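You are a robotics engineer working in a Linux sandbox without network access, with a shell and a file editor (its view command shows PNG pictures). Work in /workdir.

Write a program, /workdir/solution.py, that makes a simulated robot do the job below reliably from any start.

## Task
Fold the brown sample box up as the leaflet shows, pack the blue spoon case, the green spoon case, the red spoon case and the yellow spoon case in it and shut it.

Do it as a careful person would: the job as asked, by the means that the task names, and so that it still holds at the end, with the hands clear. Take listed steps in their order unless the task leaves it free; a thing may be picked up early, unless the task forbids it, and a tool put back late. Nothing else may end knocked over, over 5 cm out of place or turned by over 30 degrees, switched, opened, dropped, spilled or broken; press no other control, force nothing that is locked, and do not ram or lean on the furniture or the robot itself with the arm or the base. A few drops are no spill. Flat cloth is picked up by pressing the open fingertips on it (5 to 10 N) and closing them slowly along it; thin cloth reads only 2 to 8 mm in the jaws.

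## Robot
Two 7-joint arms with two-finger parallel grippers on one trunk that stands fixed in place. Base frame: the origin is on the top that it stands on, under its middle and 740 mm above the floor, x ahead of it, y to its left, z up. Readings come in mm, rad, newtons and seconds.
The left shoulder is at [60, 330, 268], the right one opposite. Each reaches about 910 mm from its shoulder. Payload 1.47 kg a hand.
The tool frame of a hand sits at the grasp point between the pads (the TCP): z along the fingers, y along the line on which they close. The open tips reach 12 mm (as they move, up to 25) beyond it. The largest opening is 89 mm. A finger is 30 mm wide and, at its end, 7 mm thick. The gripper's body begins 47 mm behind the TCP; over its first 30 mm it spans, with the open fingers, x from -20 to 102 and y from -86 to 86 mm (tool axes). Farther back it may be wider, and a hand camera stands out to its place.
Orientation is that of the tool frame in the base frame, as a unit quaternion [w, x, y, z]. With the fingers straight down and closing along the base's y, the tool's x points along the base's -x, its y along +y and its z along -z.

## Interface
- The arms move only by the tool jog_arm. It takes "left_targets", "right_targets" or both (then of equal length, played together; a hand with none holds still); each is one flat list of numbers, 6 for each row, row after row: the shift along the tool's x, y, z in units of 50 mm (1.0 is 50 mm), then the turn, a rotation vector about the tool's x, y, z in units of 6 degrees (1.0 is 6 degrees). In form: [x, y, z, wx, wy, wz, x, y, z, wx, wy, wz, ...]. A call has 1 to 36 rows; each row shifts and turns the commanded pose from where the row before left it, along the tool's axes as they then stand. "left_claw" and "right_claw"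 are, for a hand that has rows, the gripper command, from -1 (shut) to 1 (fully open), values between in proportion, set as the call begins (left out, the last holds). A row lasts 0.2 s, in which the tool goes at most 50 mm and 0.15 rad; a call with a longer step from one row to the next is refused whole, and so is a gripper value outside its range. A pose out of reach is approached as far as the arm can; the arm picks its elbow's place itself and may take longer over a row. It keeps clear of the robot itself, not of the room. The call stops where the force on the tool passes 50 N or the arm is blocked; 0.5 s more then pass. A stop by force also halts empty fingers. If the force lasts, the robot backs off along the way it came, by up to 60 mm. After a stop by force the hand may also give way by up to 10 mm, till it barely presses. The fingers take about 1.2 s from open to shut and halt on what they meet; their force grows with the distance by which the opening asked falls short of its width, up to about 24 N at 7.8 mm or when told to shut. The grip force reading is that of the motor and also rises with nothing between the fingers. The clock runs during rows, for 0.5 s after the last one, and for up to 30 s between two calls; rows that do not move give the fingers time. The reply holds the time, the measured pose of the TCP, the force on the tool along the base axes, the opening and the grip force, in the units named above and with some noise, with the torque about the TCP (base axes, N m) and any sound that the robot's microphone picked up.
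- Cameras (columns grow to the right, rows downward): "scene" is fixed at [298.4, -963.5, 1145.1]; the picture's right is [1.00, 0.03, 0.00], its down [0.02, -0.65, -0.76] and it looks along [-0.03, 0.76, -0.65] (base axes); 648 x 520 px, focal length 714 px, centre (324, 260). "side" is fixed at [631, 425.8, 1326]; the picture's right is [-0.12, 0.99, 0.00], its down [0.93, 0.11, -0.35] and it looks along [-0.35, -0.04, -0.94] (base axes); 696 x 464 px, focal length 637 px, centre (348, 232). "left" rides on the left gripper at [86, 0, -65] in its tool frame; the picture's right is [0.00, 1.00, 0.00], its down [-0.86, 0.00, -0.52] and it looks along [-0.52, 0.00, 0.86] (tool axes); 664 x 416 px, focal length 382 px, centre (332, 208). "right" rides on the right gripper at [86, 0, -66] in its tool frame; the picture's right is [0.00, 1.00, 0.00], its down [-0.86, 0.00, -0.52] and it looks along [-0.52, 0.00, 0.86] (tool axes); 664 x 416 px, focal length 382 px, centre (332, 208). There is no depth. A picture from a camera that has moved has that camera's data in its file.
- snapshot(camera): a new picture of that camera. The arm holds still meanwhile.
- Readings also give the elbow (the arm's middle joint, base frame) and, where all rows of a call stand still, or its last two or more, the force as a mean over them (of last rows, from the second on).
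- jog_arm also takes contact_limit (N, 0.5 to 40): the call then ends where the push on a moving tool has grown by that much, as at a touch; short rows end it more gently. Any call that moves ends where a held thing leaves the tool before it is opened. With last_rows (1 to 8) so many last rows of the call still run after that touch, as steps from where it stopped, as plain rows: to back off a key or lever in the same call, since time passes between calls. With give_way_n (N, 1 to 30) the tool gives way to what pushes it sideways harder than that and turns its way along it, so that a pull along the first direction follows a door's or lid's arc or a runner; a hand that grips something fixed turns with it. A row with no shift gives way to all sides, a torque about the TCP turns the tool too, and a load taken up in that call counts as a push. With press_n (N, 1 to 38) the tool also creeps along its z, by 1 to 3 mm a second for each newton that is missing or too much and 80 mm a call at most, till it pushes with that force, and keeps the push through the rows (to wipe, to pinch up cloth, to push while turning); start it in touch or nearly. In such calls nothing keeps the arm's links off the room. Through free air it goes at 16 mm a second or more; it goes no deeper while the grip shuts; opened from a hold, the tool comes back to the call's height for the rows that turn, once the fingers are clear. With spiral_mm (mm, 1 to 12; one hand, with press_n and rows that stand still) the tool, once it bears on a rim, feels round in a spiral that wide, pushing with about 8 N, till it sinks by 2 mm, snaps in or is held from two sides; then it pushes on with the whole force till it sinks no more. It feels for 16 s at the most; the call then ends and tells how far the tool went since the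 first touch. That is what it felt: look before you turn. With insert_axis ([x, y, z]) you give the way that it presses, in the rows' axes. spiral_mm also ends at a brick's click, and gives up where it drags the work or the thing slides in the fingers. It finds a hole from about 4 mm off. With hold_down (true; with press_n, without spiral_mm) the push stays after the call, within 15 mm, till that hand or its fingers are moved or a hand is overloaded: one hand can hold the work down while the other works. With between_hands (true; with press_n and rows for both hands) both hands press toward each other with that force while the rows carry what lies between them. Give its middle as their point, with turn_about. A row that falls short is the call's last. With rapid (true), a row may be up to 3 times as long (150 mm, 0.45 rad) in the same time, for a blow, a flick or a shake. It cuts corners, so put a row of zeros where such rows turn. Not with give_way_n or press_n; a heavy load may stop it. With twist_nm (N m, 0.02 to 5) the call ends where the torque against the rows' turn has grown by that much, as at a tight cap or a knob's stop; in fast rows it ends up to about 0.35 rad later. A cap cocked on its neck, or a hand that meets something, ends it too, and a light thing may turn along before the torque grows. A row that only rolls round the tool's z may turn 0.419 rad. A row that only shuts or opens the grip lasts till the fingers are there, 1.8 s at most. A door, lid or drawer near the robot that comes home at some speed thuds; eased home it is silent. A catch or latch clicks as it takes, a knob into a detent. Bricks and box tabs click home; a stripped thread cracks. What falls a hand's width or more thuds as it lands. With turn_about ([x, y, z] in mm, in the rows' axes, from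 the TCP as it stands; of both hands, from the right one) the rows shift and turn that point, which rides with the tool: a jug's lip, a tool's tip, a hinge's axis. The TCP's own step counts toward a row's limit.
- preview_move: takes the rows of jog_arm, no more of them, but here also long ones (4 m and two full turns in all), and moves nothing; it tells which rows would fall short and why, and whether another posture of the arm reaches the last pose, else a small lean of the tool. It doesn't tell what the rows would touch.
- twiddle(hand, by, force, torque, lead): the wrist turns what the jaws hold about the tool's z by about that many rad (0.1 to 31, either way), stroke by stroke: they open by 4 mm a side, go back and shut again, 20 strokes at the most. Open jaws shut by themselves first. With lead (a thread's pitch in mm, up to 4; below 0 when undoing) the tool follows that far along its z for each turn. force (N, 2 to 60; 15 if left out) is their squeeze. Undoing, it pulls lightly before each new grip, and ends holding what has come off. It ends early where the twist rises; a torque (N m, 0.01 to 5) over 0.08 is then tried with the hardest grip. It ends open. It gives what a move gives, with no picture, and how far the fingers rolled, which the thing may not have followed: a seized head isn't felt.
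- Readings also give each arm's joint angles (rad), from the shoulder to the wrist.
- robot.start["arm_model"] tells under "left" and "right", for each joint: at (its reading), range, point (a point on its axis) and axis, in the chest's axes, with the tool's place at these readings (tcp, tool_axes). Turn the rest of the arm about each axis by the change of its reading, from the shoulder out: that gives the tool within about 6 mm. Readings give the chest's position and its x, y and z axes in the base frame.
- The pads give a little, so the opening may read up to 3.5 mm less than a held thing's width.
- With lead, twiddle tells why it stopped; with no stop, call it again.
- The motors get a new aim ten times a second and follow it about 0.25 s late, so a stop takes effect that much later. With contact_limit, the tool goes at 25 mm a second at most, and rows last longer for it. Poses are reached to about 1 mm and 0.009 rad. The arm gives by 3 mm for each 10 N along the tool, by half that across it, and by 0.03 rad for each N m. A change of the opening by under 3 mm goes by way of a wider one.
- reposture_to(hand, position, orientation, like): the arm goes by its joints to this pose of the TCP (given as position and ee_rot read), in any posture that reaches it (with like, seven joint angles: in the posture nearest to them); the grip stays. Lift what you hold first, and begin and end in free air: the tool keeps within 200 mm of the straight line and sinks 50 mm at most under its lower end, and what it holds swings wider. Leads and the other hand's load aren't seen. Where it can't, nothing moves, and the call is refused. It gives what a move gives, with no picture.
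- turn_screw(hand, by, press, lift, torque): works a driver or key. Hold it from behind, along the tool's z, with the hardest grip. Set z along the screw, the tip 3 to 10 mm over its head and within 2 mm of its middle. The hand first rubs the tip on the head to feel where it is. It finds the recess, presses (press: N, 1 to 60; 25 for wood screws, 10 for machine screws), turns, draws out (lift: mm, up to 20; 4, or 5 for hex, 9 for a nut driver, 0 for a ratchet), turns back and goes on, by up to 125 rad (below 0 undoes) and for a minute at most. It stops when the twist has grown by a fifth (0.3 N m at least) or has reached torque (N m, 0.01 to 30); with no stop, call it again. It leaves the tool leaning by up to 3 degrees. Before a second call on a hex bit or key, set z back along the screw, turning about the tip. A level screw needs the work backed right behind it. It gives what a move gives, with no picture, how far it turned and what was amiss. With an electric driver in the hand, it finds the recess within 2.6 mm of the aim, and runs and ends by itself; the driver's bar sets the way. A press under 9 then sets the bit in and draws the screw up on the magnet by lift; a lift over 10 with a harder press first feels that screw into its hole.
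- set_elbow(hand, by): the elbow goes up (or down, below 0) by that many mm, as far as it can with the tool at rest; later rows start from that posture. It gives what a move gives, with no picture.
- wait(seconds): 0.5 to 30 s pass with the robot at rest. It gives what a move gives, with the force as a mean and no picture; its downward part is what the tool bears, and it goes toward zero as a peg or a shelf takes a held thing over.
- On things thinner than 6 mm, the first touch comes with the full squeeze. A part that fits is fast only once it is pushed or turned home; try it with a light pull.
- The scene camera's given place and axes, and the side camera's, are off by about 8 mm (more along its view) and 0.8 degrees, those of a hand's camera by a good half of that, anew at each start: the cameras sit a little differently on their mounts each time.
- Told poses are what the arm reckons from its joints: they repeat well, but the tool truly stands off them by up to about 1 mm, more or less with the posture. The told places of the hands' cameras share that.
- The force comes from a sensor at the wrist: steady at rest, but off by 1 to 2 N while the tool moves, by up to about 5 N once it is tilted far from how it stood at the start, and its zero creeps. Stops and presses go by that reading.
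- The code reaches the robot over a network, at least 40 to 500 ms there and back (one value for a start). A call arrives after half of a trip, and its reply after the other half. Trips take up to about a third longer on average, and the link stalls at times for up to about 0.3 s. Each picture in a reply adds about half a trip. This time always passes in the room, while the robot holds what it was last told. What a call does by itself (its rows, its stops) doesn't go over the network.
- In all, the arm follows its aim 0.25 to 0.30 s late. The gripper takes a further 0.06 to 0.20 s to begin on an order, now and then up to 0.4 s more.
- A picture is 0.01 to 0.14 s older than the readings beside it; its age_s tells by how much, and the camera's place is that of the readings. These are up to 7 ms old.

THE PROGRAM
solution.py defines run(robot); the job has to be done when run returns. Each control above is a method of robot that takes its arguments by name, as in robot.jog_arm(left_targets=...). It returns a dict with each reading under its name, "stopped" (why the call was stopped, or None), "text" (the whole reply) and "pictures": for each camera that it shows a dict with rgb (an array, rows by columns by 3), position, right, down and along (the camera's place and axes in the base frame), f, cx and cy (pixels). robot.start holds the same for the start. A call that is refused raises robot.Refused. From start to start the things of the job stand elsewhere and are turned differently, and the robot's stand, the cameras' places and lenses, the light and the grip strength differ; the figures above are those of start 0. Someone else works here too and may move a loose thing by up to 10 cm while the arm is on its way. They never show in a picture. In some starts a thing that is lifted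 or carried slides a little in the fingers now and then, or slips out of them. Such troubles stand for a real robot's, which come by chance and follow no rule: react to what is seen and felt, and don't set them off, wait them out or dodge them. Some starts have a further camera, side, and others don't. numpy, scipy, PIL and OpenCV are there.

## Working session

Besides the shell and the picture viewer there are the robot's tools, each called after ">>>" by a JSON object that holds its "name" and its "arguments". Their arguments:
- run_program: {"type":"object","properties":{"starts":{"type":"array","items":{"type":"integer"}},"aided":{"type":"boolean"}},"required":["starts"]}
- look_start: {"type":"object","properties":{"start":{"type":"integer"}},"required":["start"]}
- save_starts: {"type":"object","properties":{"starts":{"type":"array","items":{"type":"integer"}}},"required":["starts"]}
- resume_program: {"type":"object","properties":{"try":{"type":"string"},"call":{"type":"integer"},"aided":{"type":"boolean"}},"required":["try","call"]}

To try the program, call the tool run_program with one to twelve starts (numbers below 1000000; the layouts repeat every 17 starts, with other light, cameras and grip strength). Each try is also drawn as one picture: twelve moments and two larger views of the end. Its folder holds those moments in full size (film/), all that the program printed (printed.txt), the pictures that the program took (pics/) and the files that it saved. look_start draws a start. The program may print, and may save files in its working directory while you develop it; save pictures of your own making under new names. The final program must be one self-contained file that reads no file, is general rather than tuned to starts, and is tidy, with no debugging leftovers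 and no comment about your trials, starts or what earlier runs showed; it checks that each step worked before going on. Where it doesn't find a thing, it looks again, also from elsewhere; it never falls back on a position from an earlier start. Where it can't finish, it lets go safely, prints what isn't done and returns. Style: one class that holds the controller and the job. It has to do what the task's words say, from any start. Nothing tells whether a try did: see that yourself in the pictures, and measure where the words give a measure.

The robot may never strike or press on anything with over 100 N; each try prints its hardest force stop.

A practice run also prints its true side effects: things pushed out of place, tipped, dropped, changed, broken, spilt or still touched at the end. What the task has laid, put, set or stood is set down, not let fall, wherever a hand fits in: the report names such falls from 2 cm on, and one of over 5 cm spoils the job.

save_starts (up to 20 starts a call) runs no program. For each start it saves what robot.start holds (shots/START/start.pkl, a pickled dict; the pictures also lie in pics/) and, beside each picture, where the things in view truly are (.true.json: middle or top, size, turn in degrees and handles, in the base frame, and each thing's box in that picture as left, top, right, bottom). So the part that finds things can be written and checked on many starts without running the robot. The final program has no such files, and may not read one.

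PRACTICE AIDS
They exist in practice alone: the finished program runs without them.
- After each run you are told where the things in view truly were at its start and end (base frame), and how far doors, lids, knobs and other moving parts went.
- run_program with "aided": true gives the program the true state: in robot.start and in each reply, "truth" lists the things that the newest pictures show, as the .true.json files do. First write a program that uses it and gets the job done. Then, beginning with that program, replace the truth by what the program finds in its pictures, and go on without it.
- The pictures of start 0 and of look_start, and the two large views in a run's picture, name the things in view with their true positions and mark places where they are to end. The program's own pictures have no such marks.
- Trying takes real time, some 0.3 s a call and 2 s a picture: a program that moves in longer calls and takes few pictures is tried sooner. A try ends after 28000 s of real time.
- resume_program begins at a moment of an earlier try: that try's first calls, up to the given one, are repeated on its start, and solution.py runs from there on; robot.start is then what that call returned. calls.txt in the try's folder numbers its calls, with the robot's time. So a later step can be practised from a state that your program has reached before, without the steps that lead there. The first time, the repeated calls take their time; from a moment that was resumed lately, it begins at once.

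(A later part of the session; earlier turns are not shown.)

View /workdir/v/m.png

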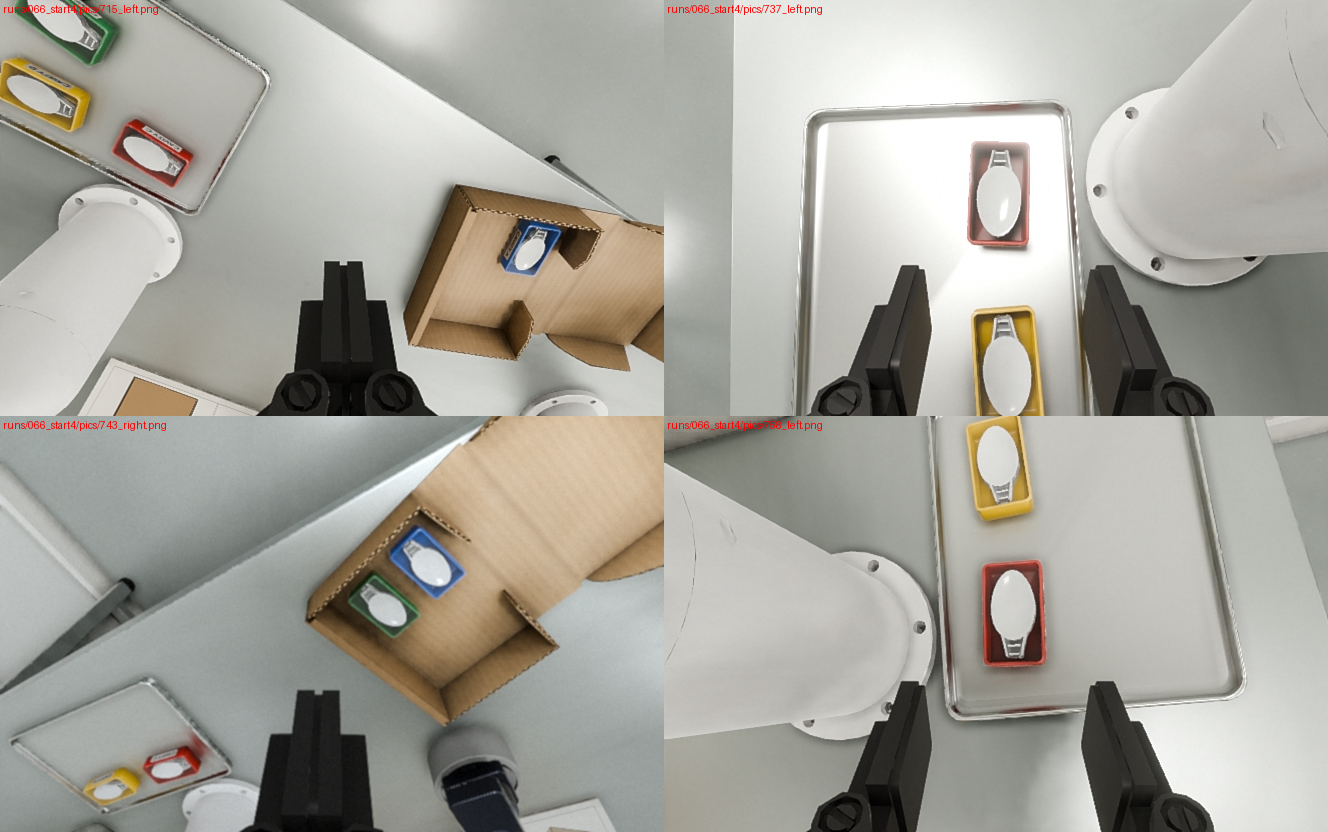

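```bash
cd /workdir && wc -l src/* && cat src/a_head.py src/b_util.py src/b_init.py
```

```text
   85 src/a_head.py
   20 src/b_init.py
  188 src/b_util.py
  266 src/c_motion.py
  389 src/d_vision.py
  239 src/e_plan.py
  323 src/f_ops.py
  149 src/g_job.py
    4 src/h_run.py
 1663 total
"""Fold the sample box, pack the four spoon cases and shut the lid.

Lengths are in mm and angles in degrees.  A pose is (TCP, tool axes).  The box frame has its origin
under the middle of the box's floor, u toward the front wall, v to the left of u and z up; a place
is (x, y, angle) of that frame on the table.
"""
import itertools
import re
from collections import Counter
from contextlib import suppress
from types import SimpleNamespace

import cv2
import numpy as np
from scipy import ndimage, sparse
from scipy.optimize import least_squares
from scipy.sparse.csgraph import connected_components, dijkstra
from scipy.spatial import ConvexHull, cKDTree
from scipy.spatial.transform import Rotation

HANDS = ('left', 'right')
OTHER = {'left': 'right', 'right': 'left'}
U, V, UP = np.eye(3)

# The arm: each link's end in that link's axes, and the joints that turn the other way on the left.
UPPER_ARM, FOREARM, WRIST = np.array([[52.5, 0, 293], [-77.5, 0, 342.5], [-76, 0, 247]])
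MIRROR = {'left': np.array([-1, 1, -1, 1, -1, 1, -1]), 'right': np.ones(7)}
FOOT_RADIUS, SHOULDER_RADIUS, ELBOW_ROOM = 64.0, 140.0, 200.0
# The hand as balls in the tool frame: x, y, z, radius, and the share of the opening added to y.
HAND = np.array([[0, s * y, z, r, s * k] for y, z, r, k in
                 ((3, 11, 13, .5), (5, -10, 16, .5), (22, -40, 23, .42), (13, -78, 38, 0), (13, -112, 38, 0))
                 for s in (1, -1)]
                + [[-40, 0, -102, 25, 0], [52, 0, -108, 20, 0], [92, 0, -82, 27, 0],
                   [0, 0, -158, 43, 0], [0, 0, -203, 45, 0], [0, 0, -247, 48, 0]], float)
LINK_BALLS, WRIST_BALLS = 6, 14
RADII = np.r_[HAND[:, 3], 58, 58, 58, 60, 66, 62]
CAMERA_PLACE = np.array([86.0, 0.0, -65.0])
CAMERA_AXES = np.array([[0, -.855, -.519], [1, 0, 0], [0, -.519, .855]])
STEREO_STEPS = CAMERA_AXES.T[:2] * [[45], [-45]]
FULL_GAP = 88.8
HOVER, LOOKOUT = 125.0, 270.0
STRIDES = (30, 15, 7)

# The map of the room: its lowest corner, its number of cells and their size.
MAP_CORNER, MAP_SHAPE, CELL = np.array([-400.0, -1000.0, 0.0]), (130, 200, 45), 10.0
AREA = np.array([(x, y, 0) for x in range(0, 601, 50) for y in range(-650, 651, 50)], float)

# The blank: panel -> (the panel it hangs on, a point of its crease, the way out from there, outline).
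CARD = 3.0
PANELS = {
    'floor': (None, (0, 0), U, [(-66.5, -91.5), (66.5, -91.5), (66.5, 91.5), (-66.5, 91.5)]),
    'front wall': ('floor', (66.5, 0), U, [(66.5, -91.5), (113.5, -91.5), (113.5, 91.5), (66.5, 91.5)]),
    'wall top': ('front wall', (113.5, 0), U, [(113.5, -89), (119.5, -89), (119.5, 89), (113.5, 89)]),
    'inner wall': ('wall top', (119.5, 0), U, [(119.5, -89), (165.5, -87), (165.5, 87), (119.5, 89)]),
    'back wall': ('floor', (-66.5, 0), -U, [(-66.5, -91.5), (-113.5, -91.5), (-113.5, 91.5), (-66.5, 91.5)]),
    'lid': ('back wall', (-113.5, 0), -U, [(-113.5, -87), (-236, -87), (-236, 87), (-113.5, 87)]),
    'flap': ('lid', (-236, 0), -U, [(-236, -82), (-274, -70), (-274, 70), (-236, 82)]),
}
SIDES = {'left': -1, 'right': 1}
for side_name, sign in SIDES.items():
    for part, (parent, crease, out, corners) in {
        'side': ('floor', (0, 91.5), V, [(-63.5, 91.5), (63.5, 91.5), (63.5, 138.5), (-63.5, 138.5)]),
        'front ear': (side_name + ' side', (63.5, 115), U,
                      [(63.5, 93.5), (123.5, 93.5), (123.5, 127), (103.5, 137), (63.5, 137)]),
        'back ear': (side_name + ' side', (-63.5, 115), -U,
                     [(-63.5, 93.5), (-117.5, 93.5), (-117.5, 127), (-97.5, 137), (-63.5, 137)]),
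        'wing': ('lid', (-185, 87), V, [(-119, 87), (-125, 101), (-139, 114.5), (-160, 126), (-214, 126), (-229, 87)]),
        'tab': ('inner wall', (165.5, 51), U, [(165.5, 33), (168.5, 33), (168.5, 69), (165.5, 69)]),
    }.items():
        PANELS[side_name + ' ' + part] = (parent, np.multiply(crease, (1, sign)), out * (1, sign, 1),
                                          np.multiply(corners, (1, sign)))
LID_PIVOT, BACK_HEIGHT, LID_LENGTH = np.array([-66.5, 0, CARD / 2]), 47.0, 122.5
PINCH = np.array([63.5, 0, 26])
SETTING = 36  # rows for which a fold is held so that it springs back less
CREASED = ['left side', 'right side', 'flap', 'left wing', 'right wing']
ROLLED = dict.fromkeys(['front wall', 'wall top', 'inner wall', 'left side', 'right side',
                        'left front ear', 'right front ear'], 90.0)
SHUT = dict.fromkeys(['back wall', 'lid', 'flap', 'left wing', 'right wing', 'left back ear', 'right back ear'], 90.0)

# The cases: their width, the corners of their dark outline, the range of hue and the saturation of each, and their places in the box.
CASE_WIDTH = 36.0
CASE_CORNERS = np.array(list(itertools.product((-29, 29), (-16, 16), (5, 20))), float)
HUES = {'blue': (195, 245, .6), 'green': (95, 175, .42), 'red': (-20, 14, .6), 'yellow': (38, 65, .65)}
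SLOTS = np.array([(u, v, 0) for u in (-29, 23) for v in (-42, 42)], float)
GRASP_GAP, GRASP_HEIGHT, DRAG_GAP = 52.0, 8.0, 70.0


class Trouble(Exception):
    """A move or a step did not go as it should."""


class NoWay(Trouble):
    """An arm cannot get to where it is wanted."""


def sin(angle):
    return np.sin(np.radians(angle))


def cos(angle):
    return np.cos(np.radians(angle))


def wrap(angle, period=360.0):
    return (angle + period / 2) % period - period / 2


def norm(vector):
    return np.linalg.norm(vector, axis=-1)


def unit(vector):
    return vector / np.maximum(norm(vector), 1e-9)[..., None]


def dot(a, b):
    return (a * b).sum(-1)


def bearing(vector):
    return np.degrees(np.arctan2(vector[..., 1], vector[..., 0]))


def heading(angle):
    return np.stack([cos(angle), sin(angle), np.zeros_like(angle, float)], -1)


def yaw(angle):
    first = heading(angle)
    return np.stack([first, np.cross(UP, first), first * 0 + UP], -1)


def grid(*values):
    return np.stack(np.meshgrid(*values, indexing='ij'), -1).astype(float)


def axes(fingers, camera):
    """Tool axes from the way the fingers point and the side that the camera is on."""
    z = unit(fingers)
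    x = unit(camera - z * dot(camera, z))
    return np.column_stack([x, np.cross(z, x), z])


def leaning(toward, angle):
    """The way the fingers point when the hand's body leans toward a level direction."""
    return -toward * sin(angle) - UP * cos(angle)


def tip_pose(point, fingers, camera, gap=0.0):
    """The pose that puts the middle between the fingertips at a point."""
    turn = axes(fingers, camera)
    reach = np.sqrt(55.0 ** 2 - (gap / 2 - 9.6) ** 2) - 29.85
    return np.asarray(point, float) - turn[:, 2] * reach, turn


def moved(pose, by):
    return pose[0] + by, pose[1]


def above(pose, height):
    return moved(pose, UP * max(0.0, height - pose[0][2]))


def stack(poses):
    return np.array([pose[0] for pose in poses]), np.array([pose[1] for pose in poses])


def subdivided(poses, step):
    """A way through poses in steps that a row can take."""
    way = poses[:1]
    for (point, turn), (goal, goal_turn) in zip(poses, poses[1:]):
        twist = Rotation.from_matrix(turn.T @ goal_turn).as_rotvec()
        count = max(1, int(np.ceil(max(norm(goal - point) / step, norm(twist) / .12) - 1e-6)))
        way += [(point + (goal - point) * share, turn @ Rotation.from_rotvec(twist * share).as_matrix())
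                for share in np.arange(1, count + 1) / count]
    return way


def rows(way):
    """The flat list of rows that leads from each of these poses to the next."""
    points, turns = stack(way)
    back = turns[:-1].transpose(0, 2, 1)
    shifts = (back @ np.diff(points, axis=0)[..., None])[..., 0]
    twists = Rotation.from_matrix(back @ turns[1:]).as_rotvec(degrees=True)
    return np.c_[shifts / 50, twists / 6].round(7).ravel().tolist()


def spread(place, points):
    """Points of the box frame in the base frame, for one place or for a stack of them."""
    place = np.asarray(place, float)
    return points @ np.swapaxes(yaw(place[..., 2]), -1, -2) + (place * (1, 1, 0))[..., None, :]


def placed(place, pose):
    """A pose of the box frame in the base frame."""
    return spread(place, pose[0][None])[0], yaw(place[2]) @ pose[1]


def rim(corners, spacing):
    """Points along the edges of a polygon."""
    return np.concatenate([np.linspace(a, b, int(norm(b - a) / spacing) + 1, endpoint=False)
                           for a, b in zip(corners, np.roll(corners, -1, 0))])


def panels(folds):
    """The corners of each panel, its outer face first, at these angles of the creases."""
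    frames, shape = {None: (np.eye(3), np.zeros(3))}, {}
    for name, (parent, crease, out, corners) in PANELS.items():
        turn, shift = frames[parent]
        angle, pivot = folds.get(name, 0.0), np.array([*crease, CARD / 2])
        if angle:
            bend = Rotation.from_rotvec(np.cross(out, UP) * angle, degrees=True).as_matrix()
            turn, shift = turn @ bend, shift + turn @ (pivot - bend @ pivot)
        frames[name] = turn, shift
        shape[name] = np.array([(u, v, z) for z in (0, CARD) for u, v in corners]) @ turn.T + shift
    return shape


def edges(folds, names=PANELS, spacing=20.0):
    """Points along the edges of these panels."""
    shape = panels(folds)
    return np.concatenate([rim(shape[name][:len(shape[name]) // 2], spacing) for name in names])


def family(name):
    """A panel and all that hang on it."""
    return [name] * (name in PANELS) + [kin for child in PANELS if PANELS[child][0] == name for kin in family(child)]


def outcomes(name):
    """The angles at which the creases may stand after a try at a step, the intended ones first."""
    if name in CREASED:
        return [{**dict.fromkeys(family(name), -33.0 * (angle > 40)), name: angle}
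                for angle in (72 if name == 'flap' else 83, 0, 12, 30, 50)]
    if 'ear' in name:
        return [{name: angle} for angle in (80 if 'front' in name else 90, -33, 0, 30)]
    if name == 'front wall':
        return [ROLLED] + [dict(zip(ROLLED, (*angles, 77, 77, 80, 80)))
                           for angles in ((0, 0, 0), (3, 3, 8), (25, 20, 0), (25, 40, 20), (45, 60, 40))]
    raised = [{'back wall': back, 'lid': lid} for back in (40, 0, 12, 26, 55, 70) for lid in (0, 15, 30, 45, 60)]
    shut = [{**SHUT, 'lid': angle} for angle in (90, 80, 70, 55)]
    return {'back wall': raised, 'lid': shut + raised}.get(name, [{}])


def stance(work, hold=(), gaps=(0, 0), hands=HANDS, **details):
    """A way to do a step: key poses of the working and the holding hand, their openings, and who may work."""
    return SimpleNamespace(work=work, hold=hold, gaps=gaps, hands=hands, **details)


def holding(point, away, camera):
    """The pose of shut fingertips on flat card, with the hand leaning away from the work."""
    return tip_pose(point + CARD * UP, leaning(away, 15), camera)


def upright(origin, out, camera):
    """A function that gives the pose of shut, upright fingertips by distance out from a point and height."""
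    return lambda distance, height: tip_pose(origin + out * distance + UP * height, -UP, camera)


def lid_end(back, lid):
    """Where the lid's far crease is at these angles of the back wall and the lid."""
    return LID_PIVOT + BACK_HEIGHT * rising(back) + LID_LENGTH * rising(back + lid)


def rising(angle):
    """The direction of a panel behind the floor that has risen by an angle."""
    return UP * sin(angle) - U * cos(angle)


def pushing(point, lean, camera, under=0.0, gap=0.0):
    """The pose in which the front finger, leaning back, has a point on its face this far from its tip."""
    fingers, face = leaning(-U, lean), rising(180 - lean)
    return tip_pose(point + fingers * under - face * (gap / 2 + min(12, 6.5 + under / 4)), fingers, camera, gap)


class Job:
    """The controller of both arms, and the job that it does with them."""

    def __init__(self, robot):
        start = robot.start
        self.robot, self.last = robot, start
        self.shoulder = {hand: np.add(start['chest position'], start['arm_model'][hand]['point'][1]) for hand in HANDS}
        self.aim = {hand: self.pose(hand) for hand in HANDS}
        self.zero = {hand: np.zeros(3) for hand in HANDS}
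        self.load = {hand: 0.0 for hand in HANDS}
        self.mounts = np.zeros((2, 6))
        self.tints = {hand: np.ones(3, np.float32) for hand in HANDS}
        self.place, self.folds, self.cases, self.packed = None, {}, {}, []
        self.done, self.tries, self.barred, self.calibrated, self.clicks = set(), Counter(), [], False, 0
        self.table = np.zeros((0, 3))
        self.inside = np.array([picture['position'] for picture in start['pictures'].values()], float)
        arms = [self.discs(self.balls_now(hand)[0], RADII + 45) for hand in HANDS]
        self.chart(np.zeros((0, 3)), np.concatenate([*arms, self.discs(list(self.shoulder.values()), ELBOW_ROOM)]))
```

```bash
cd /workdir && cat src/c_motion.py
```

```text
    # ------------------------------------------------------------------ moving the arms

    def pose(self, hand):
        w, x, y, z = self.last[hand + '_ee_rot']
        return np.array(self.last[hand + '_position'], float), Rotation.from_quat([x, y, z, w]).as_matrix()

    def joints(self, hand):
        return np.array(self.last[hand + '_joint angles'], float)

    def gap(self, hand):
        return self.last[hand + '_finger_gap']

    def force(self, hand):
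        """The force on the tool since it was last tared, in the box frame."""
        return (np.array(self.last[hand + '_ft_force'], float) - self.zero[hand]) @ yaw(self.place[2])

    def tare(self, hand):
        self.zero[hand] = np.array(self.last[hand + '_ft_force'], float)

    def jog(self, paths, step=40.0, gaps=None, rest=0, limit=None, check=True):
        """Move hands through lists of poses; a hand without any keeps its aim, and so its push."""
        ways = {hand: subdivided([self.aim[hand], *paths.get(hand, ())], step) for hand in HANDS}
        count = max(map(len, ways.values())) + rest
        ways = {hand: way + way[-1:] * (count - len(way)) for hand, way in ways.items()}
        extra = {hand + '_claw': float(np.clip(2 * gap / FULL_GAP - 1, -1, 1)) for hand, gap in (gaps or {}).items()}
        if limit:
            extra['contact_limit'] = limit
        for first in range(0, count - 1, 36):
            targets = {hand + '_targets': rows(way[first:first + 37]) for hand, way in ways.items()}
            self.last = self.robot.jog_arm(**targets, **extra)
            self.clicks += self.last['text'].count('click')
            eased = re.search(r'row (\d+).*left the tool', self.last['stopped'] or '')
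            if eased and not any(self.load.values()):  # card that gives way between the fingers ends a call too
                self.aim = {hand: self.pose(hand) for hand in HANDS}
                left = min(first + int(eased[1]) + 1, count - 1)
                return self.jog({hand: way[left:] for hand, way in ways.items()}, step, None, 0, limit)
            if self.last['stopped']:
                break
        self.arrive({hand: path[-1] for hand, path in paths.items()}, check)

    def arrive(self, goals, check=True):
        """Note the new aims, or raise if the last call was stopped or fell short of them."""
        if self.last['stopped']:
            self.aim = {hand: self.pose(hand) for hand in HANDS}
            raise Trouble(self.last['stopped'])
        self.aim.update(goals)
        for hand, goal in goals.items():
            short = norm(self.pose(hand)[0] - goal[0])
            if check and short > 6 + .7 * norm(self.last[hand + '_ft_force']):
                self.jog({hand: [self.pose(hand)]}, check=False)
                raise Trouble('the %s hand stayed %.0f mm short of its aim' % (hand, short))

    def go(self, hand, poses, gap=None, **options):
        """Move one hand through poses of the box frame."""
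        self.jog({hand: [placed(self.place, pose) for pose in poses]},
                 gaps=None if gap is None else {hand: gap}, **options)

    def nudge(self, hand, by, **options):
        """Shift one hand's aim along the axes of the box frame."""
        self.jog({hand: [moved(self.aim[hand], yaw(self.place[2]) @ by)]}, **options)

    def steer(self, hand, pose, **options):
        """Move to a pose of the box frame, aiming off by as much as the load bends the arm aside."""
        bent = np.clip((self.aim[hand][0] - self.pose(hand)[0]) * (1, 1, 0), -8, 8)
        self.go(hand, [moved(pose, bent @ yaw(self.place[2]))], **options)

    def grip(self, gaps):
        """Open or shut hands and give the fingers time."""
        change = max((abs(gap - self.gap(hand)) for hand, gap in gaps.items()), default=0)
        if change > 1:
            self.jog({}, gaps=gaps, rest=2 + int(change / 14))

    def rise(self, hands=HANDS, height=HOVER):
        self.jog({hand: [above(self.aim[hand], height)] for hand in hands}, step=25)

    def overlook(self, hands=HANDS):
        """Rise as high as there is room, for a wider view."""
        for hand in hands:
            poses = [above(self.aim[hand], height) for height in np.linspace(HOVER, LOOKOUT, 7)[1:]]
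            apart = self.apart(self.balls_at(hand, poses, self.gap(hand)), self.balls_now(OTHER[hand]))[:, 0]
            free = np.minimum(self.room(hand, *stack(poses), self.gap(hand)), apart - 15) > 0
            if free[0]:
                self.jog({hand: [poses[np.argmin(np.r_[free, False]) - 1]]})

    # ------------------------------------------------------------------ reach and clearance

    def links(self, hand, joints):
        """TCP, tool axes, wrist and elbow for a stack of joint angles."""
        q = np.atleast_2d(joints) * MIRROR[hand]
        upper = Rotation.from_euler('ZYZ', q[:, :3])
        lower = upper * Rotation.from_euler('YZ', q[:, 3:5] * (1, 0))
        last = lower * Rotation.from_euler('ZY', q[:, 4:6])
        elbow = self.shoulder[hand] + upper.apply(UPPER_ARM)
        wrist = elbow + lower.apply(FOREARM)
        turns = (last * Rotation.from_rotvec(np.outer(q[:, 6] + np.pi, UP))).as_matrix()
        return wrist + last.apply(WRIST), turns, wrist, elbow

    def posture(self, hand, points, turns, passing=False):
        """For stacked poses with the elbow up: the links, the joint angles and the margin of reach.

        In poses that are only passed, the wrist may straighten: the arm then swings its elbow aside.
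        """
        shoulder, fingers = self.shoulder[hand], turns[:, :, 2]
        upper, lower = norm(UPPER_ARM), norm(FOREARM)
        back = points - fingers * WRIST[2]
        outward = unit((back - shoulder) * (1, 1, 0))
        aside = unit(outward - fingers * dot(outward, fingers)[:, None])
        for _ in range(4):
            wrist = back + aside * WRIST[0]
            span, level = norm(wrist - shoulder), unit((wrist - shoulder) * (1, 1, 0))
            corner = np.arccos(np.clip((upper ** 2 + span ** 2 - lower ** 2) / (2 * upper * span), -1, 1))
            rise = np.arcsin((wrist - shoulder)[:, 2] / span) + corner
            elbow = shoulder + upper * (level * np.cos(rise)[:, None] + UP * np.sin(rise)[:, None])
            fall = np.arctan2((wrist - elbow)[:, 2], dot(wrist - elbow, level)) + np.arctan(FOREARM[0] / FOREARM[2])
            forearm = level * np.cos(fall)[:, None] + UP * np.sin(fall)[:, None]
            across = forearm - fingers * dot(forearm, fingers)[:, None]
            bend = dot(across, aside)
            aside = unit(aside + 2 * unit(across) * np.sign(bend)[:, None])
        roll = np.arctan2(dot(aside, turns[:, :, 1]), dot(aside, turns[:, :, 0]))
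        pitch = np.arctan2(UPPER_ARM[2], UPPER_ARM[0]) - rise
        sideways, hinge = np.cross(UP, level), np.cross(aside, fingers)
        joints = np.stack([np.radians(bearing(level)), pitch, 0 * pitch, np.pi / 2 - pitch - fall,
                           np.arctan2(dot(np.cross(sideways, hinge), forearm), dot(sideways, hinge)),
                           np.arctan2(bend, dot(forearm, fingers)), -roll], -1) * MIRROR[hand]
        wrist_margin = np.where(passing & (bend < .3), 99, np.minimum(100 * (2.9 - abs(roll)), 250 * (bend - .12)))
        margin = np.min([span - 150, 632 - span, dot(wrist - shoulder, outward) - 60, wrist_margin], axis=0)
        return (points, turns, wrist, elbow), joints, margin

    def balls(self, hand, links, gap):
        """The middles of the balls that stand for an arm, those of the hand first."""
        points, turns, wrist, elbow = links
        local = HAND[:, :3] + np.outer(HAND[:, 4], V) * gap
        arm = [wrist + (elbow - wrist) * t for t in (0, .25, .5, .75, 1)] + [(elbow + self.shoulder[hand]) / 2]
        return np.concatenate([points[:, None] + local @ turns.transpose(0, 2, 1), np.stack(arm, 1)], 1)

    def balls_at(self, hand, poses, gap):
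        return self.balls(hand, self.posture(hand, *stack(poses))[0], gap)

    def balls_now(self, hand):
        return self.balls(hand, self.pose_links(hand), self.gap(hand))

    def pose_links(self, hand):
        return stack([self.pose(hand)]) + self.links(hand, self.joints(hand))[2:]

    def clearance(self, hand, balls, first=0):
        """How far each stack of balls keeps from the room's things, from this ball on, and from the robot."""
        cells = np.moveaxis((balls - MAP_CORNER) / CELL, -1, 0)
        clear = ndimage.map_coordinates(self.field, cells, order=1, mode='nearest')
        clear[:, :first] = np.inf
        clear[:, :len(HAND)] = np.minimum(clear[:, :len(HAND)], self.off_feet(balls[:, :len(HAND)]))
        off = balls - self.shoulder[OTHER[hand]]
        off -= UP * np.clip(off[..., 2:], 0, 110)
        return (np.minimum(clear, norm(off) - SHOULDER_RADIUS) - RADII).min(1)

    def off_feet(self, points):
        """How far points stay from the arms' columns, their flanges and the plugs behind them."""
        x, y, z = np.moveaxis(points, -1, 0)
        ahead, aside = x - self.shoulder['left'][0], abs(y) - self.shoulder['left'][1]
        column = np.hypot(ahead, aside) - np.interp(z, (20, 45, 170, 210), (FOOT_RADIUS, 49, 49, FOOT_RADIUS))
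        return np.minimum(column, np.sqrt((ahead + 70) ** 2 + aside ** 2 + (z - 25) ** 2) - 35)

    def room(self, hand, points, turns, gap=0.0, first=0):
        """For stacked poses, the lesser of the margin of reach and the clearance."""
        links, _, margin = self.posture(hand, points, turns)
        return np.minimum(margin, self.clearance(hand, self.balls(hand, links, gap), first))

    @staticmethod
    def apart(mine, theirs, hands=True):
        """The clearance between two arms, for each posture of one against each of the other."""
        a, b = mine.reshape(-1, 3), theirs.reshape(-1, 3)
        off = np.sqrt(np.maximum(dot(a, a)[:, None] + dot(b, b) - 2 * a @ b.T, 0))
        off = off.reshape(*mine.shape[:2], *theirs.shape[:2])
        if not hands:
            off[:, :WRIST_BALLS, :, :WRIST_BALLS] = np.inf
        return (off - RADII[:, None, None] - RADII).min(axis=(1, 3))

    # ------------------------------------------------------------------ travelling

    def route(self, hand, start, joints, goal, other):
        """Poses to pass on a free way up, across by the joints and down, or None."""
        box = cKDTree(spread(self.place, edges(self.folds))) if self.place is not None else None

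        def free(balls):
            off = (box.query(balls)[0] - RADII).min(1) - self.load[hand] if box else np.full(len(balls), 99.0)
            return np.array([self.clearance(hand, balls), self.apart(balls, other)[:, 0], off]).min(1)

        ends = np.r_[self.balls(hand, self.links(hand, joints), self.gap(hand)), self.balls_at(hand, [goal], self.gap(hand))]
        needed = np.minimum(free(ends) - 4, (0, 15, 20))
        foot = self.shoulder[hand] * (1, 1, 0)
        detours = [(0, None), *itertools.product((.5, 0, 1), (400, 300, 235, 500))]
        for (share, radius), height in itertools.product(detours, (HOVER, 190, LOOKOUT)):
            way = [above(start, height), above(goal, height)]
            if radius:
                middle = self.links(hand, (1 - share, share) @ self.posture(hand, *stack(way))[1])
                way.insert(1, (foot + unit((middle[0][0] - foot) * (1, 1, 0)) * radius + UP * height, middle[1][0]))
            _, stops, margin = self.posture(hand, *stack([start, *way, goal]))
            rise = stops[1] - stops[0]
            stops[:2] = joints, joints + rise * (abs(rise).max() < 1)
            passed = np.concatenate([np.linspace(a, b, 12) for a, b in zip(stops, stops[1:])])
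            links = self.links(hand, passed)
            if margin[1:-1].min() >= min(0, margin[[0, -1]].min()) - 5 and links[0][12:-12, 2].min() > HOVER - 25 \
                    and np.all(free(self.balls(hand, links, self.gap(hand))) >= needed):
                return way + [goal]
        return None

    def follow(self, hand, way):
        """Take a route: straight up, across by the joints where it is far, and straight down."""
        if norm(way[0][0] - self.aim[hand][0]) > 2:
            self.jog({hand: way[:1]}, step=25)
        for pose in way[1:-1]:
            like = self.posture(hand, *stack([pose]))[1][0]
            if abs(like - self.joints(hand)).max() < .3:
                self.jog({hand: [pose]})
                continue
            x, y, z, w = Rotation.from_matrix(pose[1]).as_quat().tolist()
            self.aim[OTHER[hand]] = self.pose(OTHER[hand])
            try:
                self.last = self.robot.reposture_to(hand=hand, position=pose[0].tolist(), orientation=[w, x, y, z],
                                                    like=like.tolist())
            except self.robot.Refused as refusal:
                raise NoWay('the %s arm was refused its way: %s' % (hand, refusal))
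            self.arrive({hand: pose})
        if norm(way[-1][0] - way[-2][0]) > 2:
            self.jog({hand: way[-1:]}, step=25)

    def rests(self, hand, avoid):
        """Poses in which an arm may wait clear of some postures of the other, the best first."""
        foot = self.shoulder[hand] * (1, 1, 0)
        roll = self.joints(hand)[6] * MIRROR[hand][6]
        poses = [(foot + heading(angle) * radius + UP * height, axes(-UP, heading(angle - np.degrees(turn))))
                 for angle in range(-90, 91, 15) for radius in (270, 330, 400) for height in (170, 250)
                 for turn in (np.clip(roll, -2.6, 2.6), 0, 1.5, -1.5)]
        links, joints, margin = self.posture(hand, *stack(poses))
        balls = self.balls(hand, links, self.gap(hand))
        room, apart = np.minimum(margin, self.clearance(hand, balls)), self.apart(balls, avoid).min(1)
        merit = np.minimum(apart, 90) + np.minimum(room, 25) - 10 * abs(joints - self.joints(hand)).sum(1)
        return [poses[i] for i in np.argsort(-merit) if room[i] > 3 and apart[i] > 5][:1]

    def travel(self, goals, later=()):
        """Bring hands to poses of the base frame; an idle arm also makes way for the later poses of the other."""
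        goals = dict(goals)
        ends = {hand: self.balls_at(hand, [goal, *later], self.gap(hand)) for hand, goal in goals.items()}
        for hand in HANDS:
            if hand not in goals and self.apart(self.balls_now(hand), ends[OTHER[hand]]).min() < 40:
                goals.update({hand: pose for pose in self.rests(hand, ends[OTHER[hand]])})
        asides = [[(hand, pose) for pose in self.rests(
            hand, np.concatenate([self.balls_now(OTHER[hand]), ends.get(OTHER[hand], self.balls_now(OTHER[hand]))]))]
            for hand in HANDS]
        for before in ([], *asides, asides[0] + asides[1], asides[1] + asides[0]):
            for order in itertools.permutations(goals.items()):
                at = {hand: (self.aim[hand], self.joints(hand)) for hand in HANDS}
                balls, legs = {hand: self.balls_now(hand) for hand in HANDS}, []
                for hand, goal in before + list(order):
                    end = self.balls_at(hand, [goal], self.gap(hand))
                    way = self.apart(end, balls[OTHER[hand]]).min() > -3 and self.route(
                        hand, *at[hand], goal, balls[OTHER[hand]])
                    if not way:
                        break
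                    legs.append((hand, way))
                    at[hand], balls[hand] = (goal, self.posture(hand, *stack([goal]))[1][0]), end
                else:
                    for hand, way in legs:
                        self.follow(hand, way)
                    return
        raise NoWay('there is no free way for the arms')
```

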